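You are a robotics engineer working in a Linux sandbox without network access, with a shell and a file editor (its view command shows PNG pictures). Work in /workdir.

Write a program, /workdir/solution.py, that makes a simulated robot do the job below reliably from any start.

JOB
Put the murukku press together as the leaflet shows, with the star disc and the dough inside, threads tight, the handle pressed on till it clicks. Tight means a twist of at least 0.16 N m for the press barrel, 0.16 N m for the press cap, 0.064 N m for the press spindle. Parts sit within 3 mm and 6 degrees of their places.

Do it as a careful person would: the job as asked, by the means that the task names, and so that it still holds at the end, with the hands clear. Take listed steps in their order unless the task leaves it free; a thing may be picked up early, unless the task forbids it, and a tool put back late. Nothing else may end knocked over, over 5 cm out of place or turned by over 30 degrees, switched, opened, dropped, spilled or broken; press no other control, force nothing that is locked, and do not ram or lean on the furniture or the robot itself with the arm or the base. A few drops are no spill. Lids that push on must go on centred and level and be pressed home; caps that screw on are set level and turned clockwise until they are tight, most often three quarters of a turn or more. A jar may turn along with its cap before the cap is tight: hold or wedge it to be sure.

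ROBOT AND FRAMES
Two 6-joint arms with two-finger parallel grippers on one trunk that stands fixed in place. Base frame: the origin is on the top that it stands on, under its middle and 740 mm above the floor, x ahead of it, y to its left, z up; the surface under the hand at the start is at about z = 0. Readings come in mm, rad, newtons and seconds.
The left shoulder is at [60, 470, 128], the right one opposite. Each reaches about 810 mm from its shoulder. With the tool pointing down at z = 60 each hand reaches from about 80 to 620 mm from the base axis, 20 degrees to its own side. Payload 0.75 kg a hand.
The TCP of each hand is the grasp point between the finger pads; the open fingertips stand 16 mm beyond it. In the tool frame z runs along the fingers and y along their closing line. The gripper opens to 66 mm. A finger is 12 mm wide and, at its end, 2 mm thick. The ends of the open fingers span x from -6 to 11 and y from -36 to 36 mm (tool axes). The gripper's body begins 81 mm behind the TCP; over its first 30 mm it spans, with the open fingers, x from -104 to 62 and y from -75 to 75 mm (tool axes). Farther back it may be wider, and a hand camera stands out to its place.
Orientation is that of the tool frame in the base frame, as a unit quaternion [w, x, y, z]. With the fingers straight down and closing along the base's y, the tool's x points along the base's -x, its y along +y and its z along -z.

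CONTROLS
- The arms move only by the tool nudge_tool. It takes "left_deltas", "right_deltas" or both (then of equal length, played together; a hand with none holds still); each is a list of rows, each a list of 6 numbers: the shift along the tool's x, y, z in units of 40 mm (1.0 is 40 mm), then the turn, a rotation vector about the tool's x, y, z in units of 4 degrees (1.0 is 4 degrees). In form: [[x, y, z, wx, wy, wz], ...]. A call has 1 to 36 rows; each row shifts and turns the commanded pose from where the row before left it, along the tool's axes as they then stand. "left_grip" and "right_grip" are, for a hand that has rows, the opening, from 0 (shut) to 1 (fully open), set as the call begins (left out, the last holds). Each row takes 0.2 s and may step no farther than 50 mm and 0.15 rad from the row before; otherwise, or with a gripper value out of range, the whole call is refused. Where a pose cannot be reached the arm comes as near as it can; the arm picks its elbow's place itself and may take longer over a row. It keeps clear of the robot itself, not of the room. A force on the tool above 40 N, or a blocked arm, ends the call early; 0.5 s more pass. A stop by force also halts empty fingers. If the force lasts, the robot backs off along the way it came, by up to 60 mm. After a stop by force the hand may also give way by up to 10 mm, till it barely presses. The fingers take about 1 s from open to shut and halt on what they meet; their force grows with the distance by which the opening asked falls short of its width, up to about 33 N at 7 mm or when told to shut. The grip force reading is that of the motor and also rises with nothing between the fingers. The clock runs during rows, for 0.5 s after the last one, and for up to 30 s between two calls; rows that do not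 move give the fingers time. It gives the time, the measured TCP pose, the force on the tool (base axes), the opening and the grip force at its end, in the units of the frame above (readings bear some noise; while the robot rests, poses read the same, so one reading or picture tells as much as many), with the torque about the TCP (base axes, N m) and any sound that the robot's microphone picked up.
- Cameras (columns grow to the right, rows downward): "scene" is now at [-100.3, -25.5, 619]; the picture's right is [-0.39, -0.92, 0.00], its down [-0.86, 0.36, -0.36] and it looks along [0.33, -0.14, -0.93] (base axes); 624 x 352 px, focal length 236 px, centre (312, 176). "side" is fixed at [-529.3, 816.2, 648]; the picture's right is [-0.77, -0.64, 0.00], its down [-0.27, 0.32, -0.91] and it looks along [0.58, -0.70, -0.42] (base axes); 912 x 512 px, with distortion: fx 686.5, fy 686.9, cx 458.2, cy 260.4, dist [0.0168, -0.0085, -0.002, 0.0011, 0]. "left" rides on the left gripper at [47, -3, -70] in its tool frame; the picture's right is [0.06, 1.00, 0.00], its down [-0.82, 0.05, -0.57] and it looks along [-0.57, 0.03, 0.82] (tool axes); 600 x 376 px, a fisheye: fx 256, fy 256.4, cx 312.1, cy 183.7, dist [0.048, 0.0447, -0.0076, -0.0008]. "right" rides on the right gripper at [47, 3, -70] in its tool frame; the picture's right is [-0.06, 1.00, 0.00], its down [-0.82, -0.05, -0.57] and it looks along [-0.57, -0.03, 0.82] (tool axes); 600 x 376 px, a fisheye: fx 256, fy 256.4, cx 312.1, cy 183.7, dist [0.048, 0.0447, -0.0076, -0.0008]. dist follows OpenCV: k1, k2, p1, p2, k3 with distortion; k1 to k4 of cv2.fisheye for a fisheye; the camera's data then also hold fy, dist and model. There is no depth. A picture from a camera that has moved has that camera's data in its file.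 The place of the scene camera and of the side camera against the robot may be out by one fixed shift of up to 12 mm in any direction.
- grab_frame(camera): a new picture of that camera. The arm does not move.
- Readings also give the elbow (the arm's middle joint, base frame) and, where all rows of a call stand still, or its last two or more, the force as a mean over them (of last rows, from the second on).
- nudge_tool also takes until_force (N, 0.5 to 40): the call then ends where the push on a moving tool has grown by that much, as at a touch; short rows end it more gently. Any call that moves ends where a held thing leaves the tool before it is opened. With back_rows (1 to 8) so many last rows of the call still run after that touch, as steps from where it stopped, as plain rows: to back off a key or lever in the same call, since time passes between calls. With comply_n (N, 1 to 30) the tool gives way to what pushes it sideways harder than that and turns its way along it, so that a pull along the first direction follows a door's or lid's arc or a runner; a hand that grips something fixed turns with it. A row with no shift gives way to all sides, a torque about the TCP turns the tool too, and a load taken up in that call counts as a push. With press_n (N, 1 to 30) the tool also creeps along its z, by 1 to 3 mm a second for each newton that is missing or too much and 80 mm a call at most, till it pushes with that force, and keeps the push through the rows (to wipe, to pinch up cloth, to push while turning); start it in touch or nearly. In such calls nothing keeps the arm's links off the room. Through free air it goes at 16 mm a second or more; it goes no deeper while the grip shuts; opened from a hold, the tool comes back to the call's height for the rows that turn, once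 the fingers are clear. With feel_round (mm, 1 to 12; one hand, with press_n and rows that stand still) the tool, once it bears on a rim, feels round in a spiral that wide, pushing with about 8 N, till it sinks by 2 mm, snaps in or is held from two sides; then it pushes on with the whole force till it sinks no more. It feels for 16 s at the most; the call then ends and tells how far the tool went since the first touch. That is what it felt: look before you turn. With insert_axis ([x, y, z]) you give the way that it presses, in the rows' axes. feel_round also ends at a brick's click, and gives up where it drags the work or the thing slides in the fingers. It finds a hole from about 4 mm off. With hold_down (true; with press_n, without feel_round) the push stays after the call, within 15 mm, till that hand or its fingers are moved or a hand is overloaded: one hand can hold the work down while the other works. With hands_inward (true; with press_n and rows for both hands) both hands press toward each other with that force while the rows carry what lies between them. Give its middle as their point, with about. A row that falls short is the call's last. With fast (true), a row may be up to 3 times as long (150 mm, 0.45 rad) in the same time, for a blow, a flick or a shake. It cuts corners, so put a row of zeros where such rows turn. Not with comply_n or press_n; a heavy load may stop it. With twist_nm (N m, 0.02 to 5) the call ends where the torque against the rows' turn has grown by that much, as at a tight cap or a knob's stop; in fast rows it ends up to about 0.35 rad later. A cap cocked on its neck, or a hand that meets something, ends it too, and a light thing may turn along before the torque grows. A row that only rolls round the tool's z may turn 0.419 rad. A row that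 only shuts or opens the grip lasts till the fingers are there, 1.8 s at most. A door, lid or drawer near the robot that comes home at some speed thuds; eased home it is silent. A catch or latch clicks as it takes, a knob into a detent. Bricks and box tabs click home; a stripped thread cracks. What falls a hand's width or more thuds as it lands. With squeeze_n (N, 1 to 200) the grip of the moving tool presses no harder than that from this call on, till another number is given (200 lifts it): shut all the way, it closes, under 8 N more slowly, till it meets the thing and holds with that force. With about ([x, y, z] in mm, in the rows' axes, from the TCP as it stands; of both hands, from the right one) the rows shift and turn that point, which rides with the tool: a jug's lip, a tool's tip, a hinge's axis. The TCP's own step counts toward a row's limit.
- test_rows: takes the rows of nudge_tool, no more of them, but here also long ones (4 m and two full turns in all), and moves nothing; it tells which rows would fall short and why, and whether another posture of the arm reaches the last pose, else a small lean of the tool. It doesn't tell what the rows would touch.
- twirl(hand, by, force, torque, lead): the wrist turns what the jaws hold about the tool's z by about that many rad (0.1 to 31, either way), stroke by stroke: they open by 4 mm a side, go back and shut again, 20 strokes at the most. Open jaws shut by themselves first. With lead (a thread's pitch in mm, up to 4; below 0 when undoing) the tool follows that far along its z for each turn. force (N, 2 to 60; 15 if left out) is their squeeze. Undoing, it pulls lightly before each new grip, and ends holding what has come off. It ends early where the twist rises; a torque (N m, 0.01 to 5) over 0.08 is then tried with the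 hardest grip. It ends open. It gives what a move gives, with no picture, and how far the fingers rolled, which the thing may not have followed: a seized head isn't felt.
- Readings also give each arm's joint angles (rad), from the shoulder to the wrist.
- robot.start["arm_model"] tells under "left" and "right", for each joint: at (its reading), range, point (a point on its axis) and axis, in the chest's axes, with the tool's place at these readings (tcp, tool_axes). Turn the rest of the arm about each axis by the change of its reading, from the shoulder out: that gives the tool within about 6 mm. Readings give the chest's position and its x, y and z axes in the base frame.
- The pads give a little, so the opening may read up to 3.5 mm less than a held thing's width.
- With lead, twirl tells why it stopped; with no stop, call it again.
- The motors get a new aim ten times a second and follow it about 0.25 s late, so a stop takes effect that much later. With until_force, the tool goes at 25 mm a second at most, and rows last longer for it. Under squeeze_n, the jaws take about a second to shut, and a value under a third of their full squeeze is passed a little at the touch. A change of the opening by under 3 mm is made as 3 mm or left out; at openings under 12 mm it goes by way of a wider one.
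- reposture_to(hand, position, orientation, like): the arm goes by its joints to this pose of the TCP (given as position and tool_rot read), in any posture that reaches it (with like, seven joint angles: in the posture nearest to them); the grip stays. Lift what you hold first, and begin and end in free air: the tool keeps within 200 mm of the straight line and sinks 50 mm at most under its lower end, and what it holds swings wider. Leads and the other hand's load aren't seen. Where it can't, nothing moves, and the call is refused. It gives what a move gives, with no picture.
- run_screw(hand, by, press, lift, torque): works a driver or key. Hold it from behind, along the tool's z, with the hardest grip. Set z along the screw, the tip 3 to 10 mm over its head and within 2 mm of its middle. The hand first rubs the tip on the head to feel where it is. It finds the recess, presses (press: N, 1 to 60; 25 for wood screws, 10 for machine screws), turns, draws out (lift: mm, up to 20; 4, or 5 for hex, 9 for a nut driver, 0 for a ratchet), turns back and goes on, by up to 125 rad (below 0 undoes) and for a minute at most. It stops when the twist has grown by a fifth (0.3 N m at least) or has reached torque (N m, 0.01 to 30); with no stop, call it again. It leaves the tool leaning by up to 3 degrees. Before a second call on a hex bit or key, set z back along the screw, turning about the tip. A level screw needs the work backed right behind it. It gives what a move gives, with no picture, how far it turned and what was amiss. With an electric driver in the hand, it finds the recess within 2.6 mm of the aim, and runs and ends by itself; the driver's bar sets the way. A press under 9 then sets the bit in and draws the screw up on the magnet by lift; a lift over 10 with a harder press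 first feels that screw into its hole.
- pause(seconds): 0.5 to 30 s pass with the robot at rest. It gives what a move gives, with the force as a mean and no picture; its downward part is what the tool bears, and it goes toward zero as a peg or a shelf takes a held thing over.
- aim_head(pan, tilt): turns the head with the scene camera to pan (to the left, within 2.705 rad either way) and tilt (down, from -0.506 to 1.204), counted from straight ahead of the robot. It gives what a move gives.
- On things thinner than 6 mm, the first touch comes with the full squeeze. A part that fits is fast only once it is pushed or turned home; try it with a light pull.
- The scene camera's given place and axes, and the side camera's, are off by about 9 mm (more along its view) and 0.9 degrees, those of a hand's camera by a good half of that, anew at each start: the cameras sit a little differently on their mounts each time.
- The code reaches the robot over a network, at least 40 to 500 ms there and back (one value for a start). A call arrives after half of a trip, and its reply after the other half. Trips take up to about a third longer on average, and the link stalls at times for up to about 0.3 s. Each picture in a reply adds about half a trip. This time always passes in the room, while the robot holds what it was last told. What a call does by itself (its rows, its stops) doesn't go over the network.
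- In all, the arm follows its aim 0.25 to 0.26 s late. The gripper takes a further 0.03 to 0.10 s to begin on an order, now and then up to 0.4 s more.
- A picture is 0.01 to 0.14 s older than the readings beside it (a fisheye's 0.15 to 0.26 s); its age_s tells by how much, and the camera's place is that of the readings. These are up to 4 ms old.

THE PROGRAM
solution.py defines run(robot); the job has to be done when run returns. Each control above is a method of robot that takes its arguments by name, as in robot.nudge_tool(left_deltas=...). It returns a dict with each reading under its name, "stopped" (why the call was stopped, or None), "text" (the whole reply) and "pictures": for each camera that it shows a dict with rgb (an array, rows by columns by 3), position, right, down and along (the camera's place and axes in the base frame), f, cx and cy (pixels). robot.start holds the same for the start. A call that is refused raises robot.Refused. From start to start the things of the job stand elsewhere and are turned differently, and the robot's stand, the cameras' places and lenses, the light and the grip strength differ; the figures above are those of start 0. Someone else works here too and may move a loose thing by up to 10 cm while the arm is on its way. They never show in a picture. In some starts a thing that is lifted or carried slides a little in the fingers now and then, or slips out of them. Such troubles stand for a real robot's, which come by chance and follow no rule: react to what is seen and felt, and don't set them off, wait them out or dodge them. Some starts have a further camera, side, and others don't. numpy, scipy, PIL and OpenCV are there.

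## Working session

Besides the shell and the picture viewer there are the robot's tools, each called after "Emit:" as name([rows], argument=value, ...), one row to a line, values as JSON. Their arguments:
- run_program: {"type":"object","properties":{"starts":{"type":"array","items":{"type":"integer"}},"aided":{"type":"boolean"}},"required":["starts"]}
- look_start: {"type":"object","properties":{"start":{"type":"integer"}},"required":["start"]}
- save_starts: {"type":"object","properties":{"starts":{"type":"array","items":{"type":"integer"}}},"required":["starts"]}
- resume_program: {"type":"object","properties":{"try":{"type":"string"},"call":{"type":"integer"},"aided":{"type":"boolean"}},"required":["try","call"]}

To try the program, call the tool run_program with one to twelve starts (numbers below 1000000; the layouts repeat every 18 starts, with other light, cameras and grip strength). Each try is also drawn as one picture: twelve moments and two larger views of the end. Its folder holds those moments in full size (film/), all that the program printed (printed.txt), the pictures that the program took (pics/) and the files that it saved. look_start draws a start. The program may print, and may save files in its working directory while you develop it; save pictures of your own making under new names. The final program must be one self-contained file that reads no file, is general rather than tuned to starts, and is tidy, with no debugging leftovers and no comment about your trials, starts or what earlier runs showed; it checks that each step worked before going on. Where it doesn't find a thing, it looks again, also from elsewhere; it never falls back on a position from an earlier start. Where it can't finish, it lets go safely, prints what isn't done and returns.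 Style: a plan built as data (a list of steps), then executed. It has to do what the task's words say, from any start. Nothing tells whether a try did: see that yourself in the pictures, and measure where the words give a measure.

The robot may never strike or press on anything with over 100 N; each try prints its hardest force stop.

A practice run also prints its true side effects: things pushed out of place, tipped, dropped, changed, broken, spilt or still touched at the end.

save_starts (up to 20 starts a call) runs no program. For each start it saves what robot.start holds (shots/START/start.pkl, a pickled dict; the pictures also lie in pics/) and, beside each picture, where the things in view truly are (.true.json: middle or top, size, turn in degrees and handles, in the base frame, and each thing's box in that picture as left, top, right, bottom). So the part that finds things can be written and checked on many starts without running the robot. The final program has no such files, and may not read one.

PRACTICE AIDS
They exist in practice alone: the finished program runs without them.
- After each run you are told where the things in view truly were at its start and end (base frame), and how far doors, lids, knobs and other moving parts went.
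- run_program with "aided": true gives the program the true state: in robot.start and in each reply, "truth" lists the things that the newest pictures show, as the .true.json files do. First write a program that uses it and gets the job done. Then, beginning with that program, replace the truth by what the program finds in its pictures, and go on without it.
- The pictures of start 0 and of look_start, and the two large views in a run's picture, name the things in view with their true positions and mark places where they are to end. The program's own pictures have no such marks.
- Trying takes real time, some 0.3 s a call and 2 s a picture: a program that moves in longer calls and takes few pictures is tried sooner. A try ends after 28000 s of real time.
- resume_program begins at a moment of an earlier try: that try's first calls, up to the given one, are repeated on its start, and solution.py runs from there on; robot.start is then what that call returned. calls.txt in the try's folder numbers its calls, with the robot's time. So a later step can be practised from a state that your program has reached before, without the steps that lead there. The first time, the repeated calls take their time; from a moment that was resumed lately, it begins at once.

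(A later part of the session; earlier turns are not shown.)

```bash
cd /workdir && grep -n "star\|DD " runs/058_start60/calls.log | head -20; tail -45 runs/058_start60/calls.log | cut -c1-200
```

```text
16:>>> @12 STEP lay the star disc into the ring t=31.0 cpu=7
51:>>> @44 lay the star disc into the ring: TEST DROP disc d=18 h=4 -> disc@44 [109, 10] yaw59 z1 t20 ring@44 [104, 12] yaw-81 z0 t0
63:>>> @54 star [ 6.2 -3. ] disc@54 [109, 10] yaw59 z1 t20 ring@54 [104, 12] yaw-81 z0 t0
66:>>> @56 star [ 6.4 -0.7] disc@56 [109, 10] yaw59 z1 t20 ring@56 [104, 12] yaw-81 z0 t0
81:>>> @70 star [0.  0.9] disc@70 [103, 12] yaw61 z4 t0 ring@70 [104, 12] yaw-81 z0 t0
84:>>> @72 star [-1.6  0.8] disc@72 [103, 12] yaw61 z4 t0 ring@72 [104, 12] yaw-81 z0 t0
87:>>> @74 star [-1.7  0.8] disc@74 [103, 12] yaw61 z4 t0 ring@74 [104, 12] yaw-81 z0 t0
90:>>> @76 star [-1.8 -0.4] disc@76 [103, 12] yaw61 z4 t0 ring@76 [104, 12] yaw-81 z0 t0
>>> @44 lay the star disc into the ring: TEST DROP disc d=18 h=4 -> disc@44 [109, 10] yaw59 z1 t20 ring@44 [104, 12] yaw-81 z0 t0
45 nudge {left: 1, left_grip: 1.0, squeeze_n: 200} t=83.0 p=[122.5,4.4,38.5] f=[0.3,1.1,-0.8] t=[0.0,0.0,0.07] w=66.0 g=0.0 
46 nudge {left: 2} t=84.1 p=[122.5,4.4,38.5] f=[-0.6,0.3,-1.0] t=[-0.02,0.01,0.04] w=66.0 g=0.1 
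47 nudge {left: 4} t=85.5 p=[123.0,3.4,57.6] f=[0.8,0.6,-1.9] t=[-0.03,0.0,-0.03] w=66.0 g=0.0 
   LOOK 048_scene d=0.4/0.0 discH:1.00 spinH:0.96 cap:0.74[2.5,-0.6,-0.2] hand:0.95[0.9,-0.1,-0.2] pist:0.93[1.9,-0.1,-0.7] disc:0.86[3.3,-2.6,-9.9]MOVED[-11,5,-21][-2,-8,0] spin:0.86[0.9,-1.0,-0.6] b
49 nudge {left: 1, left_grip: 1.0, squeeze_n: 200} t=87.4 p=[123.0,3.4,57.6] f=[-0.4,0.1,-2.2] t=[-0.04,-0.04,0.04] w=66.0 g=0.0 
50 nudge {left: 2} t=88.4 p=[123.0,3.4,57.6] f=[0.4,0.6,-1.1] t=[-0.02,0.01,0.03] w=66.0 g=0.2 
51 nudge {left: 21} t=93.2 p=[112.3,8.8,94.9] f=[-0.8,-3.5,-0.3] t=[0.03,-0.01,0.01] w=66.0 g=0.0 
   LOOK 052_left d=1.0/0.2 ring:0.67[2.2,-2.5,0.2] disc:0.93[2.6,-2.7,-2.8]MOVED[-1,0,7][-3,-4,0] spin:0.84[0.9,-1.3,-0.8] barr:0.48[1.5,-2.5,-0.3] spinH:0.86 pist:0.67[1.9,-0.4,-0.7]
>>> @52 examine disc est[-5.1 -5.6 34.6] t19.3 y-131 turned=0.00 | disc@52 [109, 10] yaw59 z1 t20 ring@52 [104, 12] yaw-81 z0 t0
53 nudge {left: 6} t=96.5 p=[103.9,11.2,73.6] f=[0.3,0.9,-0.6] t=[0.0,-0.01,0.02] w=66.0 g=0.0 
   LOOK 054_left d=0.3/0.0 ring:0.76[2.1,-2.4,0.2] spin:0.86[0.9,-1.4,-0.9] spinH:1.00
>>> @54 star [ 6.2 -3. ] disc@54 [109, 10] yaw59 z1 t20 ring@54 [104, 12] yaw-81 z0 t0
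55 nudge {left: 21} t=101.8 p=[108.7,14.0,69.2] f=[0.4,1.2,-0.6] t=[-0.01,0.07,-0.01] w=66.0 g=0.0 
   LOOK 056_left d=0.6/0.2 ring:0.75[2.1,-2.5,0.3] barr:0.80[1.4,-2.4,-0.3] spinH:1.00
>>> @56 star [ 6.4 -0.7] disc@56 [109, 10] yaw59 z1 t20 ring@56 [104, 12] yaw-81 z0 t0
57 nudge {left: 36} t=110.2 p=[123.8,3.7,91.6] f=[0.0,-0.1,0.6] t=[0.02,-0.01,0.02] w=66.0 g=0.0 
58 nudge {left: 5} t=111.9 p=[124.7,2.6,73.3] f=[0.6,-0.1,-0.3] t=[0.07,0.0,0.03] w=66.0 g=0.0 
   LOOK 059_left d=0.8/0.2 ring:0.77[2.0,-2.5,0.3] pist:0.82[1.8,-0.7,-0.8] cap:0.88[2.1,-1.3,-0.2]
60 nudge {left: 1, left_grip: 0.0, squeeze_n: 10} t=117.0 p=[124.7,3.1,72.8] f=[0.2,-1.0,0.1] t=[0.02,0.0,0.0] w=0.0 g=0.1 
61 nudge {left: 2} t=118.0 p=[124.7,3.1,72.8] f=[0.4,0.3,0.0] t=[0.02,0.01,-0.01] w=0.0 g=0.1 
62 nudge {left: 13} t=121.3 p=[121.0,4.5,40.1] f=[0.0,0.7,-0.3] t=[0.03,0.06,-0.02] w=0.0 g=0.1 
63 nudge {left: 5} t=122.9 p=[122.7,2.6,40.3] f=[-0.2,-0.1,-0.9] t=[0.01,0.03,0.0] w=0.0 g=0.1 
64 nudge {left: 9} t=125.3 p=[124.6,2.7,26.8] f=[0.7,-0.6,0.8] t=[0.06,0.02,0.0] w=0.0 g=0.1 
65 nudge {left: 10} t=127.9 p=[113.8,4.6,22.8] f=[1.5,-3.4,2.3] t=[0.06,-0.04,0.04] w=0.0 g=0.0 
66 nudge {left: 20} t=132.5 p=[110.7,6.7,55.4] f=[0.5,-0.5,-0.7] t=[-0.05,-0.03,0.0] w=0.0 g=0.1 
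67 nudge {left: 1, left_grip: 1.0, squeeze_n: 200} t=134.1 p=[110.2,6.4,56.5] f=[0.1,-1.8,-1.1] t=[0.02,0.03,0.03] w=66.0 g=0.1 
68 nudge {left: 2} t=135.2 p=[110.2,6.4,56.5] f=[0.6,-1.7,-2.1] t=[0.05,0.04,0.0] w=66.0 g=0.0 
69 nudge {left: 11} t=138.0 p=[104.2,13.7,66.9] f=[-0.7,2.3,-1.5] t=[-0.03,0.01,-0.02] w=66.0 g=0.0 
   LOOK 070_left d=0.6/0.2 ring:0.78[1.8,-2.5,0.3] cap:0.87[2.1,-1.4,-0.2] discH:0.97 pist:0.79[1.8,-0.8,-0.8]
>>> @70 star [0.  0.9] disc@70 [103, 12] yaw61 z4 t0 ring@70 [104, 12] yaw-81 z0 t0
71 nudge {left: 35} t=146.2 p=[107.5,12.0,72.3] f=[0.1,0.5,0.1] t=[-0.03,0.02,0.0] w=66.0 g=0.1 
   LOOK 072_left d=0.7/0.1 ring:0.83[1.8,-2.4,0.3] spin:0.88[0.9,-1.7,-0.9] spinH:1.00
>>> @72 star [-1.6  0.8] disc@72 [103, 12] yaw61 z4 t0 ring@72 [104, 12] yaw-81 z0 t0
73 nudge {left: 5} t=148.3 p=[106.2,11.9,69.3] f=[-0.8,0.5,-0.3] t=[-0.02,0.0,0.01] w=66.0 g=0.0 
   LOOK 074_left d=0.1/0.0 ring:0.84[1.8,-2.4,0.3] spin:0.94[0.9,-1.8,-0.9] spinH:1.00
>>> @74 star [-1.7  0.8] disc@74 [103, 12] yaw61 z4 t0 ring@74 [104, 12] yaw-81 z0 t0
75 nudge {left: 21} t=153.5 p=[106.8,12.9,69.8] f=[0.3,1.8,0.1] t=[-0.05,0.01,-0.03] w=66.0 g=0.1 
   LOOK 076_left d=0.4/0.1 ring:0.80[1.8,-2.5,0.4] barr:0.74[1.2,-2.5,-0.3] spinH:1.00
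>>> @76 star [-1.8 -0.4] disc@76 [103, 12] yaw61 z4 t0 ring@76 [104, 12] yaw-81 z0 t0
>>> @76 inspect disc est[0. 0. 4.] t0.2 y-131 turned=0.00 | disc@76 [103, 12] yaw61 z4 t0 ring@76 [104, 12] yaw-81 z0 t0
>>> @76 STEP take the hands away t=153.5 cpu=16
77 nudge {left: 32} t=161.0 p=[149.6,273.2,232.9] f=[0.3,-1.8,1.9] t=[0.06,0.02,0.02] w=66.0 g=0.1 
>>> @77 The press is assembled.
>>> @77 END t=161.0 cpu=16
```

Emit:
run_program(starts=[62,63,64,65,66,68,70,71], aided=true)

```text
start 62: the program ran to its end; ended at 140 s after 76 calls; force stops 0; side effects: none; picture: runs/059_start62/film.png
truly, at the start (base frame, mm): press foot ring middle [114.0, -23.0, 12.0], turned -101.0 degrees; star disc middle [22.0, 217.0, 28.0], turned -116.0 degrees; roll of dough middle [224.0, 286.0, 40.0], turned -75.0 degrees; press piston middle [-17.0, -161.0, 16.0], turned -96.0 degrees; press barrel middle [229.0, 112.0, 53.0], turned -91.0 degrees; press cap middle [-8.0, -288.0, 13.0], turned -62.0 degrees; press spindle middle [259.0, -150.0, 63.0], turned -95.0 degrees; press handle middle [248.0, -265.0, 28.0], turned -95.0 degrees; murukku press leaflet middle [465.0, -5.0, 133.0], turned -102.0 degrees; steel saucer middle [224.0, 286.0, 6.0], turned -75.0 degrees; spindle holder middle [252.0, -225.0, 19.0], turned -95.0 degrees; fine-hole disc middle [59.0, 292.0, 28.0], turned -116.0 degrees; disc holder middle [22.0, 217.0, 13.0], turned -116.0 degrees; ribbon disc middle [-15.0, 143.0, 28.0], turned -116.0 degrees
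truly, at the end (base frame, mm): press foot ring middle [114.0, -22.0, 12.0], turned -101.0 degrees; star disc middle [114.0, -21.0, 6.0], turned -48.0 degrees; roll of dough middle [224.0, 286.0, 40.0], turned -75.0 degrees; press piston middle [-17.0, -161.0, 16.0], turned -96.0 degrees; press barrel middle [229.0, 112.0, 53.0], turned -91.0 degrees; press cap middle [-8.0, -288.0, 13.0], turned -62.0 degrees; press spindle middle [259.0, -150.0, 63.0], turned -95.0 degrees; press handle middle [248.0, -265.0, 28.0], turned -95.0 degrees; fine-hole disc middle [59.0, 292.0, 28.0], turned -116.0 degrees; steel saucer middle [224.0, 286.0, 6.0], turned -75.0 degrees; spindle holder middle [252.0, -225.0, 19.0], turned -95.0 degrees; disc holder middle [22.0, 217.0, 13.0], turned -116.0 degrees; ribbon disc middle [-15.0, 143.0, 28.0], turned -116.0 degrees; murukku press leaflet middle [465.0, -5.0, 133.0], turned -102.0 degrees
@43 lay the star disc into the ring: TEST DROP disc d=13 h=4 -> disc@43 [112, -29] yaw-49 z-2 t23 ring@43 [114, -23] yaw-101 z0 t0
@76 The press is assembled.

start 63: the program ran to its end; ended at 252 s after 134 calls; force stops 0; side effects: none; picture: runs/059_start63/film.png
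truly, at the start (base frame, mm): press foot ring middle [176.0, -45.0, 12.0], turned -98.0 degrees; star disc middle [68.0, 202.0, 28.0], turned -91.0 degrees; roll of dough middle [203.0, 308.0, 40.0], turned -87.0 degrees; press piston middle [-10.0, -218.0, 16.0], turned -92.0 degrees; press barrel middle [213.0, 99.0, 53.0], turned -108.0 degrees; press cap middle [39.0, -300.0, 13.0], turned -60.0 degrees; press spindle middle [211.0, -174.0, 63.0], turned -100.0 degrees; press handle middle [190.0, -287.0, 28.0], turned -100.0 degrees; murukku press leaflet middle [445.0, 36.0, 133.0], turned -79.0 degrees; spindle holder middle [198.0, -247.0, 19.0], turned -100.0 degrees; steel saucer middle [203.0, 308.0, 6.0], turned -87.0 degrees; fine-hole disc middle [69.0, 285.0, 28.0], turned -91.0 degrees; disc holder middle [68.0, 202.0, 13.0], turned -91.0 degrees; ribbon disc middle [67.0, 119.0, 28.0], turned -91.0 degrees
truly, at the end (base frame, mm): press foot ring middle [199.0, -11.0, 12.0], turned 109.0 degrees; star disc middle [199.0, -10.0, 6.0], turned -74.0 degrees; roll of dough middle [203.0, 308.0, 40.0], turned -87.0 degrees; press piston middle [-10.0, -218.0, 16.0], turned -92.0 degrees; press barrel middle [213.0, 99.0, 53.0], turned -108.0 degrees; press cap middle [39.0, -300.0, 13.0], turned -60.0 degrees; press spindle middle [211.0, -174.0, 63.0], turned -100.0 degrees; press handle middle [190.0, -287.0, 28.0], turned -100.0 degrees; steel saucer middle [203.0, 308.0, 6.0], turned -87.0 degrees; spindle holder middle [198.0, -247.0, 19.0], turned -100.0 degrees; fine-hole disc middle [69.0, 285.0, 28.0], turned -91.0 degrees; disc holder middle [68.0, 202.0, 13.0], turned -91.0 degrees; ribbon disc middle [67.0, 119.0, 28.0], turned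 -91.0 degrees; murukku press leaflet middle [445.0, 36.0, 133.0], turned -79.0 degrees
@20 stand the ring where both hands reach it: the ring is not where it was
@85 lay the star disc into the ring: TEST DROP disc d=7 h=1 -> disc@85 [194, -14] yaw-73 z0 t22 ring@85 [199, -11] yaw109 z0 t0
@134 The press is assembled.

start 64: the program ran to its end; ended at 200 s after 108 calls; force stops 0; side effects: none; picture: runs/059_start64/film.png
truly, at the start (base frame, mm): press foot ring middle [188.0, 62.0, 12.0], turned -105.0 degrees; star disc middle [29.0, 210.0, 28.0], turned -81.0 degrees; roll of dough middle [323.0, 367.0, 40.0], turned -119.0 degrees; press piston middle [98.0, -90.0, 16.0], turned -120.0 degrees; press barrel middle [209.0, 195.0, 53.0], turned -83.0 degrees; press cap middle [-39.0, -184.0, 13.0], turned -93.0 degrees; press spindle middle [219.0, -72.0, 63.0], turned -102.0 degrees; press handle middle [196.0, -185.0, 28.0], turned -102.0 degrees; steel saucer middle [323.0, 367.0, 6.0], turned -119.0 degrees; spindle holder middle [204.0, -146.0, 19.0], turned -102.0 degrees
truly, at the end (base frame, mm): press foot ring middle [137.0, 3.0, 12.0], turned -105.0 degrees; star disc middle [138.0, 4.0, 6.0], turned -62.0 degrees; roll of dough middle [323.0, 367.0, 40.0], turned -119.0 degrees; press piston middle [98.0, -90.0, 16.0], turned -120.0 degrees; press barrel middle [209.0, 195.0, 53.0], turned -83.0 degrees; press cap middle [-39.0, -184.0, 13.0], turned -93.0 degrees; press spindle middle [219.0, -72.0, 63.0], turned -102.0 degrees; press handle middle [196.0, -185.0, 28.0], turned -102.0 degrees; fine-hole disc middle [16.0, 292.0, 28.0], turned -81.0 degrees; disc holder middle [29.0, 210.0, 13.0], turned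 -81.0 degrees; spindle holder middle [204.0, -146.0, 19.0], turned -102.0 degrees; ribbon disc middle [42.0, 128.0, 28.0], turned -81.0 degrees; steel saucer middle [323.0, 367.0, 6.0], turned -119.0 degrees; murukku press leaflet middle [414.0, 23.0, 133.0], turned -96.0 degrees
@75 lay the star disc into the ring: TEST DROP disc d=15 h=1 -> disc@75 [137, -2] yaw-56 z-1 t21 ring@75 [137, 4] yaw-105 z0 t0
@108 The press is assembled.

start 65: the program ran to its end; ended at 308 s after 152 calls; force stops 0; side effects: none; picture: runs/059_start65/film.png
truly, at the start (base frame, mm): press foot ring middle [158.0, -60.0, 12.0], turned -87.0 degrees; star disc middle [30.0, 230.0, 28.0], turned -91.0 degrees; roll of dough middle [280.0, 225.0, 40.0], turned -61.0 degrees; press piston middle [16.0, -155.0, 16.0], turned -115.0 degrees; press barrel middle [209.0, 74.0, 53.0], turned -66.0 degrees; press cap middle [-8.0, -297.0, 13.0], turned -78.0 degrees; press spindle middle [206.0, -201.0, 63.0], turned -103.0 degrees; press handle middle [179.0, -313.0, 28.0], turned -103.0 degrees; murukku press leaflet middle [427.0, -145.0, 133.0], turned -87.0 degrees; steel saucer middle [280.0, 225.0, 6.0], turned -61.0 degrees; spindle holder middle [189.0, -274.0, 19.0], turned -103.0 degrees; ribbon disc middle [29.0, 147.0, 28.0], turned -91.0 degrees; disc holder middle [30.0, 230.0, 13.0], turned -91.0 degrees; fine-hole disc middle [32.0, 313.0, 28.0], turned -91.0 degrees
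truly, at the end (base frame, mm): press foot ring middle [157.0, -35.0, 12.0], turned 93.0 degrees; star disc middle [158.0, -35.0, 6.0], turned -57.0 degrees; roll of dough middle [280.0, 225.0, 40.0], turned -61.0 degrees; press piston middle [16.0, -155.0, 16.0], turned -115.0 degrees; press barrel middle [209.0, 74.0, 53.0], turned -66.0 degrees; press cap middle [-8.0, -297.0, 13.0], turned -78.0 degrees; press spindle middle [206.0, -201.0, 63.0], turned -103.0 degrees; press handle middle [179.0, -313.0, 28.0], turned -103.0 degrees; spindle holder middle [189.0, -274.0, 19.0], turned -103.0 degrees; fine-hole disc middle [32.0, 313.0, 28.0], turned -91.0 degrees; disc holder middle [30.0, 230.0, 13.0], turned -91.0 degrees; steel saucer middle [280.0, 225.0, 6.0], turned -61.0 degrees; ribbon disc middle [29.0, 147.0, 28.0], turned -91.0 degrees; murukku press leaflet middle [427.0, -145.0, 133.0], turned -87.0 degrees
@83 lay the star disc into the ring: TEST DROP disc d=17 h=7 -> disc@83 [141, -42] yaw-60 z16 t0 ring@83 [157, -35] yaw93 z0 t0
@152 The press is assembled.

start 66: the program ran to its end; ended at 175 s after 89 calls; force stops 0; side effects: none; picture: runs/059_start66/film.png
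truly, at the start (base frame, mm): press foot ring middle [128.0, -20.0, 12.0], turned -54.0 degrees; star disc middle [7.0, 208.0, 28.0], turned -94.0 degrees; roll of dough middle [167.0, 305.0, 40.0], turned -91.0 degrees; press piston middle [-74.0, -104.0, 16.0], turned -104.0 degrees; press barrel middle [206.0, 176.0, 53.0], turned -78.0 degrees; press cap middle [-3.0, -304.0, 13.0], turned -120.0 degrees; press spindle middle [199.0, -159.0, 63.0], turned -119.0 degrees; press handle middle [143.0, -259.0, 28.0], turned -119.0 degrees; murukku press leaflet middle [416.0, -52.0, 133.0], turned -102.0 degrees; spindle holder middle [162.0, -224.0, 19.0], turned -119.0 degrees; steel saucer middle [167.0, 305.0, 6.0], turned -91.0 degrees; ribbon disc middle [2.0, 125.0, 28.0], turned -94.0 degrees; disc holder middle [7.0, 208.0, 13.0], turned -94.0 degrees; fine-hole disc middle [12.0, 291.0, 28.0], turned -94.0 degrees
truly, at the end (base frame, mm): press foot ring middle [128.0, -20.0, 12.0], turned -54.0 degrees; star disc middle [129.0, -21.0, 6.0], turned -77.0 degrees; roll of dough middle [167.0, 305.0, 40.0], turned -91.0 degrees; press piston middle [-74.0, -104.0, 16.0], turned -104.0 degrees; press barrel middle [206.0, 176.0, 53.0], turned -78.0 degrees; press cap middle [-3.0, -304.0, 13.0], turned -120.0 degrees; press spindle middle [199.0, -159.0, 63.0], turned -119.0 degrees; press handle middle [143.0, -259.0, 28.0], turned -119.0 degrees; spindle holder middle [162.0, -224.0, 19.0], turned -119.0 degrees; steel saucer middle [167.0, 305.0, 6.0], turned -91.0 degrees; fine-hole disc middle [12.0, 291.0, 28.0], turned -94.0 degrees; disc holder middle [7.0, 208.0, 13.0], turned -94.0 degrees; ribbon disc middle [2.0, 125.0, 28.0], turned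 -94.0 degrees; murukku press leaflet middle [416.0, -52.0, 133.0], turned -102.0 degrees
@41 lay the star disc into the ring: TEST DROP disc d=6 h=4 -> disc@41 [123, -17] yaw-78 z-1 t21 ring@41 [128, -20] yaw-54 z0 t0
@89 The press is assembled.

start 68: the program ran to its end; ended at 1658 s after 845 calls; force stops 0; side effects: none; picture: runs/059_start68/film.png
truly, at the start (base frame, mm): press foot ring middle [143.0, 78.0, 12.0], turned -75.0 degrees; star disc middle [29.0, 229.0, 28.0], turned -87.0 degrees; roll of dough middle [231.0, 350.0, 40.0], turned -105.0 degrees; press piston middle [20.0, -100.0, 16.0], turned -65.0 degrees; press barrel middle [222.0, 223.0, 53.0], turned -67.0 degrees; press cap middle [31.0, -232.0, 13.0], turned -127.0 degrees; press spindle middle [145.0, -99.0, 63.0], turned -94.0 degrees; press handle middle [136.0, -214.0, 28.0], turned -94.0 degrees; steel saucer middle [231.0, 350.0, 6.0], turned -105.0 degrees; fine-hole disc middle [25.0, 312.0, 28.0], turned -87.0 degrees; murukku press leaflet middle [426.0, -81.0, 133.0], turned -107.0 degrees; disc holder middle [29.0, 229.0, 13.0], turned -87.0 degrees; spindle holder middle [139.0, -174.0, 19.0], turned -94.0 degrees; ribbon disc middle [34.0, 146.0, 28.0], turned -87.0 degrees
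truly, at the end (base frame, mm): press foot ring middle [134.0, 4.0, 12.0], turned -60.0 degrees; star disc middle [140.0, 6.0, 13.0], turned -37.0 degrees; roll of dough middle [231.0, 350.0, 40.0], turned -105.0 degrees; press piston middle [20.0, -101.0, 16.0], turned -65.0 degrees; press barrel middle [222.0, 223.0, 53.0], turned -67.0 degrees; press cap middle [31.0, -232.0, 13.0], turned -127.0 degrees; press spindle middle [145.0, -99.0, 63.0], turned -94.0 degrees; press handle middle [136.0, -214.0, 28.0], turned -94.0 degrees; fine-hole disc middle [25.0, 312.0, 28.0], turned -87.0 degrees; steel saucer middle [231.0, 350.0, 6.0], turned -105.0 degrees; disc holder middle [29.0, 229.0, 13.0], turned -87.0 degrees; ribbon disc middle [34.0, 146.0, 28.0], turned -87.0 degrees; spindle holder middle [139.0, -174.0, 19.0], turned -94.0 degrees; murukku press leaflet middle [426.0, -81.0, 133.0], turned -107.0 degrees
@82 lay the star disc into the ring: TEST DROP disc d=10 h=1 -> disc@82 [142, 5] yaw-46 z-6 t33 ring@82 [132, 5] yaw-60 z0 t0
@165 lay the star disc into the ring: the fingers missed the disc
@195 lay the star disc into the ring: the fingers missed the disc
@271 lay the star disc into the ring: the fingers missed the disc
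@349 lay the star disc into the ring: the fingers missed the disc
@434 lay the star disc into the ring: the fingers missed the disc
@499 lay the star disc into the ring: the left arm fell short
@577 lay the star disc into the ring: the fingers missed the disc
@655 lay the star disc into the ring: the fingers missed the disc
@681 lay the star disc into the ring: the disc is not where it was
@757 lay the star disc into the ring: the fingers missed the disc
@839 lay the star disc into the ring: the disc is not where it was
@845 Not done: lay the star disc into the ring; take the hands away

start 70: the program ran to its end; ended at 245 s after 136 calls; force stops 0; side effects: none; picture: runs/059_start70/film.png
truly, at the start (base frame, mm): press foot ring middle [172.0, -61.0, 12.0], turned -102.0 degrees; star disc middle [9.0, 209.0, 28.0], turned -75.0 degrees; roll of dough middle [255.0, 292.0, 40.0], turned -87.0 degrees; press piston middle [-10.0, -133.0, 16.0], turned -77.0 degrees; press barrel middle [216.0, 133.0, 53.0], turned -58.0 degrees; press cap middle [123.0, -190.0, 13.0], turned -71.0 degrees; press spindle middle [228.0, -214.0, 63.0], turned -74.0 degrees; press handle middle [259.0, -325.0, 28.0], turned -74.0 degrees; murukku press leaflet middle [437.0, 4.0, 133.0], turned -90.0 degrees; steel saucer middle [255.0, 292.0, 6.0], turned -87.0 degrees; spindle holder middle [248.0, -286.0, 19.0], turned -74.0 degrees; ribbon disc middle [31.0, 129.0, 28.0], turned -75.0 degrees; disc holder middle [9.0, 209.0, 13.0], turned -75.0 degrees; fine-hole disc middle [-13.0, 289.0, 28.0], turned -75.0 degrees
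truly, at the end (base frame, mm): press foot ring middle [161.0, -33.0, 12.0], turned -102.0 degrees; star disc middle [161.0, -32.0, 6.0], turned -45.0 degrees; roll of dough middle [255.0, 292.0, 40.0], turned -87.0 degrees; press piston middle [-10.0, -133.0, 16.0], turned -77.0 degrees; press barrel middle [216.0, 133.0, 53.0], turned -58.0 degrees; press cap middle [123.0, -190.0, 13.0], turned -71.0 degrees; press spindle middle [228.0, -214.0, 63.0], turned -74.0 degrees; press handle middle [259.0, -325.0, 28.0], turned -74.0 degrees; spindle holder middle [248.0, -286.0, 19.0], turned -74.0 degrees; steel saucer middle [255.0, 292.0, 6.0], turned -87.0 degrees; fine-hole disc middle [-13.0, 289.0, 28.0], turned -75.0 degrees; disc holder middle [9.0, 209.0, 13.0], turned -75.0 degrees; ribbon disc middle [31.0, 129.0, 28.0], turned -75.0 degrees; murukku press leaflet middle [437.0, 4.0, 133.0], turned -90.0 degrees
@72 lay the star disc into the ring: TEST DROP disc d=3 h=2 -> disc@72 [161, -32] yaw-45 z4 t0 ring@72 [161, -33] yaw-102 z0 t0
@104 lay the star disc into the ring: the fingers missed the disc
@136 The press is assembled.

start 71: the program ran to its end; ended at 541 s after 296 calls; force stops 0; side effects: none; picture: runs/059_start71/film.png
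truly, at the start (base frame, mm): press foot ring middle [160.0, 57.0, 12.0], turned -97.0 degrees; star disc middle [6.0, 237.0, 28.0], turned -88.0 degrees; roll of dough middle [217.0, 403.0, 40.0], turned -70.0 degrees; press piston middle [127.0, -53.0, 16.0], turned -84.0 degrees; press barrel middle [161.0, 212.0, 53.0], turned -73.0 degrees; press cap middle [43.0, -238.0, 13.0], turned -64.0 degrees; press spindle middle [238.0, -164.0, 63.0], turned -109.0 degrees; press handle middle [200.0, -273.0, 28.0], turned -109.0 degrees; murukku press leaflet middle [456.0, 141.0, 133.0], turned -103.0 degrees; spindle holder middle [213.0, -235.0, 19.0], turned -109.0 degrees; steel saucer middle [217.0, 403.0, 6.0], turned -70.0 degrees; ribbon disc middle [8.0, 154.0, 28.0], turned -88.0 degrees; disc holder middle [6.0, 237.0, 13.0], turned -88.0 degrees
truly, at the end (base frame, mm): press foot ring middle [209.0, 24.0, 12.0], turned -90.0 degrees; star disc middle [209.0, 22.0, 6.0], turned -39.0 degrees; roll of dough middle [217.0, 403.0, 40.0], turned -70.0 degrees; press piston middle [171.0, -119.0, 16.0], turned -83.0 degrees; press barrel middle [161.0, 212.0, 53.0], turned -73.0 degrees; press cap middle [43.0, -238.0, 13.0], turned -64.0 degrees; press spindle middle [238.0, -164.0, 63.0], turned -109.0 degrees; press handle middle [200.0, -273.0, 28.0], turned -109.0 degrees; spindle holder middle [213.0, -235.0, 19.0], turned -109.0 degrees; fine-hole disc middle [3.0, 320.0, 28.0], turned -88.0 degrees; disc holder middle [6.0, 237.0, 13.0], turned -88.0 degrees; steel saucer middle [217.0, 403.0, 6.0], turned -70.0 degrees; ribbon disc middle [8.0, 154.0, 28.0], turned -88.0 degrees; murukku press leaflet middle [456.0, 141.0, 133.0], turned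 -103.0 degrees
@60 lay the star disc into the ring: the disc slipped out of the left hand
@84 lay the star disc into the ring: the disc slipped out of the left hand
@123 lay the star disc into the ring: TEST DROP disc d=18 h=2 -> disc@123 [216, -11] yaw-38 z16 t0 ring@123 [199, -17] yaw-96 z0 t0
@209 lay the star disc into the ring: the left hand met something
@250 lay the star disc into the ring: the fingers missed the disc
@296 The press is assembled.
```

```bash
cd /workdir && for s in 62 63 64 65 66 70 71; do echo == $s; grep ">>> @[0-9]* star" runs/059_start$s/calls.log | sed 's/>>> //; s/disc@[0-9]*//; s/ring@[0-9]*//; s/yaw[-0-9]*//g' | cut -c1-80; done; echo == 68;  grep ">>> @[0-9]* star" runs/059_start68/calls.log | sed 's/>>> //; s/disc@[0-9]*//; s/ring@[0-9]*//; s/yaw[-0-9]*//g' | head -20
```

```text
== 62
@54 star [-0.8 -7.3]  [112, -29]  z-2 t23  [114, -23]  z0 t0
@56 star [-0.1 -5.2]  [112, -29]  z-2 t23  [114, -23]  z0 t0
@69 star [-0.6  0.8]  [114, -21]  z4 t0  [114, -22]  z0 t0
@71 star [ 0.3 -0.1]  [114, -21]  z4 t0  [114, -22]  z0 t0
@73 star [-0.2  0.2]  [114, -21]  z4 t0  [114, -22]  z0 t0
@75 star [-0.5  0.9]  [114, -21]  z4 t0  [114, -22]  z0 t0
== 63
@96 star [-3.  -4.4]  [194, -14]  z0 t22  [199, -11]  z0 t0
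@98 star [-5.  -3.7]  [194, -14]  z0 t22  [199, -11]  z0 t0
@111 star [-0.2  1.8]  [199, -10]  z4 t0  [199, -11]  z0 t0
@113 star [1.4 1.8]  [199, -10]  z4 t0  [199, -11]  z0 t0
@127 star [-0.1  1.8]  [199, -10]  z4 t0  [199, -11]  z0 t0
@129 star [0.7 1.6]  [199, -10]  z4 t0  [199, -11]  z0 t0
@131 star [0.6 1.5]  [199, -10]  z4 t0  [199, -11]  z0 t0
@133 star [1.4 0.9]  [199, -10]  z4 t0  [199, -11]  z0 t0
== 64
@86 star [ 0.7 -7.8]  [137, -2]  z-1 t21  [137, 4]  z0 t0
@88 star [ 2.  -6.3]  [137, -2]  z-1 t21  [137, 4]  z0 t0
@101 star [-0.7  0.7]  [138, 4]  z4 t0  [137, 3]  z0 t0
@103 star [0.1 1.8]  [138, 4]  z4 t0  [137, 3]  z0 t0
@105 star [0.2 1.6]  [138, 4]  z4 t0  [137, 3]  z0 t0
@107 star [-0.6  0.8]  [138, 4]  z4 t0  [137, 3]  z0 t0
== 65
@93 star [-18.1 -12.1]  [141, -42]  z16 t0  [157, -35]  z0 t0
@95 star [-21.1  -9.4]  [141, -42]  z16 t0  [157, -35]  z0 t0
@111 star [12.4  7.1]  [149, -37]  z-3 t31  [157, -35]  z0 t0
@113 star [-5.9 -1.8]  [149, -37]  z-3 t31  [157, -35]  z0 t0
@128 star [-6.4 -4.5]  [149, -38]  z-3 t32  [157, -35]  z0 t0
@130 star [-6.2 -2.3]  [149, -38]  z-3 t32  [157, -35]  z0 t0
@144 star [1.1 0.5]  [158, -35]  z4 t0  [157, -35]  z0 t0
@146 star [ 0.5 -0.3]  [158, -35]  z4 t0  [157, -35]  z0 t0
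@148 star [ 0.5 -0.4]  [158, -35]  z4 t0  [157, -35]  z0 t0
@150 star [ 1.4 -1.2]  [158, -35]  z4 t0  [157, -35]  z0 t0
== 66
@51 star [-4.5  0.5]  [123, -17]  z-1 t21  [128, -20]  z0 t0
@53 star [-6.3  2.3]  [123, -17]  z-1 t21  [128, -20]  z0 t0
@67 star [-4.9  0.2]  [123, -17]  z0 t20  [128, -20]  z0 t0
@69 star [-6.6  2.7]  [123, -17]  z0 t20  [128, -20]  z0 t0
@82 star [ 1.6 -0.5]  [129, -21]  z4 t0  [128, -20]  z0 t0
@84 star [ 0.1 -0.4]  [129, -21]  z4 t0  [128, -20]  z0 t0
@86 star [ 0.1 -0.3]  [129, -21]  z4 t0  [128, -20]  z0 t0
@88 star [ 1.5 -0.6]  [129, -21]  z4 t0  [128, -20]  z0 t0
== 70
@113 star [-0.4  2. ]  [161, -32]  z4 t0  [161, -33]  z0 t0
@115 star [0.9 2.1]  [161, -32]  z4 t0  [161, -33]  z0 t0
@129 star [-0.8  1. ]  [161, -32]  z4 t0  [161, -33]  z0 t0
@131 star [ 0.  -0.2]  [161, -32]  z4 t0  [161, -33]  z0 t0
@133 star [-0.2 -0. ]  [161, -32]  z4 t0  [161, -33]  z0 t0
@135 star [-0.8  0.9]  [161, -32]  z4 t0  [161, -33]  z0 t0
== 71
@137 star [-11.8   0.6]  [216, -11]  z16 t0  [199, -17]  z0 t0
@139 star [13.2  4.6]  [216, -11]  z16 t0  [199, -17]  z0 t0
@154 star [ 8.6 -1.3]  [213, -19]  z-5 t32  [204, -18]  z0 t0
@156 star [-15.   -1.1]  [213, -19]  z-5 t32  [204, -18]  z0 t0
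@172 star [-14.2   2.7]  [214, -19]  z-6 t34  [204, -18]  z0 t0
@174 star [10.8 -1. ]  [214, -19]  z-6 t34  [204, -18]  z0 t0
@187 star [inf inf]  [213, -19]  z-5 t30  [204, -18]  z0 t0
@189 star [ 9.9 -2. ]  [213, -19]  z-5 t30  [204, -18]  z0 t0
@225 star [inf inf]  [215, 23]  z-2 t23  [209, 24]  z0 t0
@227 star [8.1 0.6]  [215, 23]  z-2 t23  [209, 24]  z0 t0
@259 star [ 6.1 -2.3]  [215, 23]  z-2 t23  [209, 24]  z0 t0
@261 star [ 5.1 -1.1]  [215, 23]  z-2 t23  [209, 24]  z0 t0
@273 star [-0.1  1.5]  [208, 25]  z4 t0  [209, 24]  z0 t0
@275 star [-1.3  1.6]  [208, 25]  z4 t0  [209, 24]  z0 t0
@289 star [-0.4 -1.5]  [209, 22]  z4 t0  [209, 24]  z0 t0
@291 star [-0.1 -0.6]  [209, 22]  z4 t0  [209, 24]  z0 t0
@293 star [-0.1 -0.5]  [209, 22]  z4 t0  [209, 24]  z0 t0
@295 star [ 1.1 -0.4]  [209, 22]  z4 t0  [209, 24]  z0 t0
== 68
@93 star [10.4 -1.1]  [142, 5]  z-6 t33  [132, 5]  z0 t0
@95 star [-12.   -0.2]  [142, 5]  z-6 t33  [132, 5]  z0 t0
@109 star [10.9  0.7]  [142, 7]  z-6 t33  [132, 5]  z0 t0
@111 star [-12.  -2.]  [142, 7]  z-6 t33  [132, 5]  z0 t0
@123 star [9.8 1.6]  [141, 7]  z-5 t31  [133, 5]  z0 t0
@125 star [9.5 3.2]  [141, 7]  z-5 t31  [133, 5]  z0 t0
@138 star [6.3 0.7]  [138, 7]  z-1 t21  [133, 5]  z0 t0
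@140 star [7.1 1.9]  [138, 7]  z-1 t21  [133, 5]  z0 t0
@174 star [6.5 1. ]  [138, 7]  z-1 t21  [133, 5]  z0 t0
@176 star [inf inf]  [138, 7]  z-1 t21  [133, 5]  z0 t0
@204 star [5.7 0.6]  [138, 7]  z-1 t21  [133, 5]  z0 t0
@206 star [4.2 1.4]  [138, 7]  z-1 t21  [133, 5]  z0 t0
@218 star [6.3 0.6]  [138, 7]  z0 t20  [132, 4]  z0 t0
@220 star [6.8 2.1]  [138, 7]  z0 t20  [132, 4]  z0 t0
@233 star [6.2 0.6]  [138, 7]  z0 t20  [132, 4]  z0 t0
@235 star [6.8 2. ]  [138, 7]  z0 t20  [132, 4]  z0 t0
@247 star [6.2 0.5]  [138, 7]  z0 t20  [132, 4]  z0 t0
@249 star [6.8 2.1]  [138, 7]  z0 t20  [132, 4]  z0 t0
@280 star [5.9 0.5]  [138, 7]  z0 t20  [132, 4]  z0 t0
@282 star [4.2 1.6]  [138, 7]  z0 t20  [132, 4]  z0 t0
```

```bash
cd /workdir && grep -n '"ring"\|"disc"' src/30_shapes.py | head -20; sed -n '/^SHAPES/,/^}/p' src/30_shapes.py | head -40
```

```text
125:    "ring": Shape(
137:    "disc": Shape(
204:    "ring": Part("right", 19, 60, 200, 15, "", 0, 0, 0, 0),
205:    "disc": Part("left", 10, 49, 15, 18, "ring", 23, 23, 23, 4),
206:    "barrel": Part("left", 95, 50, 200, 15, "ring", 15, 13, 11, 7, 2, 0.25),
242:    "ring": [((0, 180, 0), "brass", [rim(17.5, -0.2, hole=True), *chain(*WING_BOTTOM), *chain(*half_turned(WING_BOTTOM))])],
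243:    "disc": [((0, 70, 0), "brass")],
SHAPES = {
    "ring": Shape(
        15,
        [Tube(25.4, 30, 0, 12), Tube(28, 30, 12, 15), Tube(17.5, 30, 0, 4)]
        + [solid for turn in (Pose(), upright((0, 0, 0), np.pi)) for solid in (
            Box((30, -4, 0), (62, 4, 14), turn), Box((-25, -4, -10), (0, 4, 0), turn @ WING_SLOPE),
            Box((48, -4, 0), (62, 4, 20), turn))],
        [rim(30, 15), rim(30, 0), rim(17.5, 4, hole=True), wall(30, 1, 14),
         *chain(*WING_TOP), *chain(*half_turned(WING_TOP))],
        [("brass", circle(21, 4.4, 12), circle(28.8, 15.4), circle(30.4, 8)),
         ("brass", [(s * x, 0, z) for s in (1, -1) for x, z in ((38, 18), (45, 21), (52, 24), (57, 23))]),
         ("table|brass", circle(9, 2, 8)),
         ("table", lattice([-48, 48], [-16, 16], [8]), lattice([-16, 0, 16], [-39, 39], [6]))], period=np.pi),
    "disc": Shape(
        3, [Tube(0, 24.5, 0, 3)], [rim(24.5, 3), rim(24.5, 0)],
        [("yellow", circle(14, 3, 10), circle(20.5, 3)), ("table|wood|grey|dark", circle(30, 1))]),
    "barrel": Shape(
        105, [Tube(23.2, 25, 0, 91), Tube(23.2, 24.3, 91, 105)],
        [rim(23.2, 105.2, hole=True), rim(24.3, 105.3), wall(25.1, 10, 88), rim(25, 0)],
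        [("dark", circle(8, 105, 8), circle(17, 105, 14)), ("lit", circle(24, 105.4, 24)),
         ("cool", circle(24, 105.4)), ("lit", circle(33, 105))]),
    "dough": Shape(
        70, [Tube(0, 18.7, 4, 66), Tube(0, 14.9, 0, 70)],
        [rim(18.7, 66), rim(14.9, 70.3), rim(18.7, 4), wall(18.8, 5, 64)],
        [("dough", circle(6, 70.4, 6), circle(12, 70.4, 12)), ("dough|wood", circle(19.1, 45), circle(19.1, 20)),
         ("bright", circle(9, 72, 10)), ("cool", circle(27, 66), circle(30, 6))]),
    "piston": Shape(
        31, [Tube(0, 21, 0, 18), Tube(0, 7, 18, 31)], [rim(21, 18), rim(21, 0), wall(21, 1, 17), rim(7, 31)],
        [("red", circle(11, 18.4, 8), circle(17, 18.4, 14)), ("cool", circle(27, 15))]),
    "cap": Shape(
        26, [Tube(25.5, 28.5, 0, 15), Tube(4.5, 28.5, 12, 15), Tube(4.5, 10, 15, 23), Tube(7, 10, 23, 26)],
        [rim(28.5, 15), rim(28.8, 0), wall(28.8, 1, 14), rim(10, 26), rim(7, 26, hole=True)],
        [("brass", circle(24, 15.4)), ("brass", circle(14, 15.4, 12)), ("table|dark", circle(36, 12))]),
    "spindle": Shape(
        101, [Tube(0, 3.3, 0, 72.4), Tube(0, 10.8, 72.4, 87.2), Tube(0, 4, 87.2, 97), Tube(0, 2.7, 97, 101)],
        [rim(10.8, 87.2), rim(10.8, 72.4), wall(11, 73, 86), wall(3.3, 3, 70), wall(4.1, 88, 96), rim(2.7, 101),
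         rim(3.1, -0.1)],
        [("grey", circle(6.5, 87.6, 8), circle(9, 87.6, 12)), ("table|wood|brass", circle(15.5, 84))]),
    "handle": Shape(
        32, [Tube(0, 8.8, 0, 16)] + [solid for half in BAR for solid in (
```

```bash
cd /workdir && awk '/^20[4-9] |^2[12][0-9] |^23[0-5] /' runs/059_start68/calls.log | cut -c1-170; cat dev/show.sh; ls runs/059_start68/film
```

```text
205 nudge {left: 21} t=364.1 p=[132.0,5.7,64.8] f=[-0.1,-1.2,0.1] t=[0.02,-0.02,0.05] w=65.7 g=0.0 
207 nudge {left: 23} t=369.6 p=[153.2,2.8,72.3] f=[0.6,-1.6,1.1] t=[0.04,0.04,-0.04] w=65.7 g=0.0 
209 nudge {left: 1, left_grip: 0.0, squeeze_n: 10} t=374.6 p=[153.3,3.9,71.9] f=[-0.3,0.3,0.0] t=[-0.02,0.03,-0.01] w=0.0 g=0.1 
210 nudge {left: 2} t=375.6 p=[153.3,3.9,71.9] f=[0.1,1.3,-0.1] t=[-0.03,0.0,-0.05] w=0.0 g=0.1 
211 nudge {left: 13} t=379.0 p=[151.8,2.7,40.2] f=[0.3,0.9,-0.2] t=[-0.01,-0.02,0.04] w=0.0 g=0.2 
212 nudge {left: 11} t=381.8 p=[151.7,1.6,33.7] f=[-1.5,4.0,17.7] t=[0.29,0.07,-0.01] w=0.0 g=0.0 
213 nudge {left: 11} t=384.6 p=[151.2,1.1,33.9] f=[1.7,7.2,20.3] t=[0.3,0.07,-0.02] w=0.0 g=1.1 
214 nudge {left: 14} t=388.0 p=[141.9,2.5,50.9] f=[0.4,-0.7,-2.0] t=[-0.03,-0.04,0.0] w=0.0 g=0.0 
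215 nudge {left: 1, left_grip: 1.0, squeeze_n: 200} t=389.6 p=[142.3,1.2,52.9] f=[0.0,-0.2,-1.2] t=[-0.03,-0.04,0.02] w=65.4 g=0.1 
216 nudge {left: 2} t=390.6 p=[142.3,1.2,52.9] f=[0.7,-0.9,-1.8] t=[-0.04,-0.04,0.0] w=65.4 g=0.1 
217 nudge {left: 5} t=392.2 p=[133.2,6.6,63.6] f=[-0.2,1.4,-0.8] t=[-0.03,-0.05,-0.07] w=65.4 g=0.1 
219 nudge {left: 21} t=397.4 p=[132.8,1.3,69.2] f=[0.0,-1.8,0.1] t=[-0.01,0.02,-0.04] w=65.4 g=0.0 
221 nudge {left: 21} t=402.7 p=[150.3,3.2,70.8] f=[0.2,-0.9,-1.0] t=[0.02,-0.02,0.03] w=65.4 g=0.0 
223 nudge {left: 1, left_grip: 0.0, squeeze_n: 10} t=407.9 p=[150.6,3.3,70.8] f=[0.0,0.4,-0.9] t=[0.0,0.02,0.01] w=0.0 g=25.6 
224 nudge {left: 2} t=408.9 p=[150.6,3.3,70.8] f=[0.2,-0.3,-1.0] t=[-0.03,0.03,0.01] w=0.0 g=25.7 
225 nudge {left: 13} t=412.1 p=[151.7,1.3,39.1] f=[0.1,-0.1,-0.5] t=[0.03,0.0,0.02] w=0.0 g=26.0 
226 nudge {left: 5} t=413.6 p=[151.7,2.5,39.2] f=[0.4,-2.0,0.2] t=[0.04,0.02,0.05] w=0.0 g=25.0 
227 nudge {left: 10} t=416.2 p=[152.7,1.8,34.0] f=[-0.9,2.2,16.1] t=[0.31,0.1,-0.04] w=0.0 g=25.6 
228 nudge {left: 12} t=419.3 p=[144.6,-2.7,31.1] f=[0.3,1.9,14.1] t=[0.16,0.0,-0.04] w=0.0 g=25.5 
229 nudge {left: 15} t=422.9 p=[141.3,2.1,51.7] f=[0.0,-0.4,-1.7] t=[-0.05,-0.04,0.02] w=0.0 g=26.4 
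230 nudge {left: 1, left_grip: 1.0, squeeze_n: 200} t=424.5 p=[141.3,2.5,53.3] f=[0.9,0.1,-0.8] t=[-0.02,-0.04,0.02] w=66.0 g=0.2 
231 nudge {left: 2} t=425.5 p=[141.3,2.5,53.3] f=[-0.2,0.0,0.0] t=[0.03,-0.02,0.02] w=66.0 g=0.1 
232 nudge {left: 5} t=427.1 p=[132.9,5.8,64.0] f=[0.5,-1.3,-0.8] t=[0.02,-0.02,0.0] w=66.0 g=0.1 
234 nudge {left: 21} t=432.4 p=[133.3,3.2,68.5] f=[0.6,0.3,-0.7] t=[0.0,0.02,-0.03] w=66.0 g=0.1 
#!/bin/bash
# show.sh run from to [width]
awk -v a=$2 -v b=$3 '{n=-1; if($1 ~ /^[0-9]+$/) n=$1+0; else if($1=="LOOK"){split($2,x,"_"); n=x[1]+0} else if($1==">>>") n=substr($2,2)+0; if(n>=a&&n<=b) print}' $(ls -d /workdir/runs/$1* | head -1)/calls.log | sed -E 's/ (discH|spinH|sauc):[0-9.]+//g; s/ t=\[[^]]*\]//; s/nudge //; s/squeeze_n/sq/; s/^   LOOK /  L/' | cut -c1-${4:-230}
00_0s.png
01_67s.png
02_142s.png
03_320s.png
04_495s.png
05_652s.png
06_813s.png
07_1014s.png
08_1251s.png
09_1400s.png
10_1478s.png
11_1658s.png
```

```bash
cd /workdir && python3 sheet.py 059_start68 93 95 206 218 220 233 -c 3 -s 1 2>&1 | tail -2; sed -n 1,30p sheet.py
```

```text
#!/usr/bin/env python3
"""sheet.py run n1 n2 ... [-c cols] [-s scale] [-r]: montage of look overlays (or raw pictures) into v/a.png"""
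import sys,glob,cv2,numpy as np
a=sys.argv[1:]; cols,sc,raw=3,.5,False
for f in('-c','-s'):
    if f in a:
        i=a.index(f); v=float(a[i+1]); del a[i:i+2]
        if f=='-c': cols=int(v)
        else: sc=v
run=sorted(glob.glob(f'/workdir/runs/{a[0]}*'))[0]; ims=[]
for n in a[1:]:
    n,_,box=n.partition('@'); f=glob.glob(f'{run}/looks/{int(n):03d}_*.jpg')[0]; im=cv2.imread(f)[:752,:1200]
    im=cv2.copyMakeBorder(im,0,752-im.shape[0],0,0,cv2.BORDER_CONSTANT)
    if box: x0,y0,x1,y1=[2*int(v) for v in box.split(',')]; im=im[y0:y1,x0:x1]
    im=cv2.resize(im,None,fx=sc,fy=sc,interpolation=cv2.INTER_AREA if sc<1 else cv2.INTER_CUBIC); cv2.putText(im,f.split('/')[-1][:-4],(4,14),0,.5,(0,255,255),1); ims.append(im)
h,w=max(i.shape[0] for i in ims),max(i.shape[1] for i in ims)
ims=[cv2.copyMakeBorder(i,0,h-i.shape[0],0,w-i.shape[1],cv2.BORDER_CONSTANT) for i in ims]
ims+=[ims[0]*0]*(-len(ims)%cols)
cv2.imwrite('/workdir/v/a.png',np.vstack([np.hstack(ims[k:k+cols]) for k in range(0,len(ims),cols)]))
```

```bash
cd /workdir && B=@220,80,420,240; python3 sheet.py 059_start68 93$B 95$B 206$B 218$B 220$B 233$B -c 3 -s 1.2
```

```text
(no output)
```

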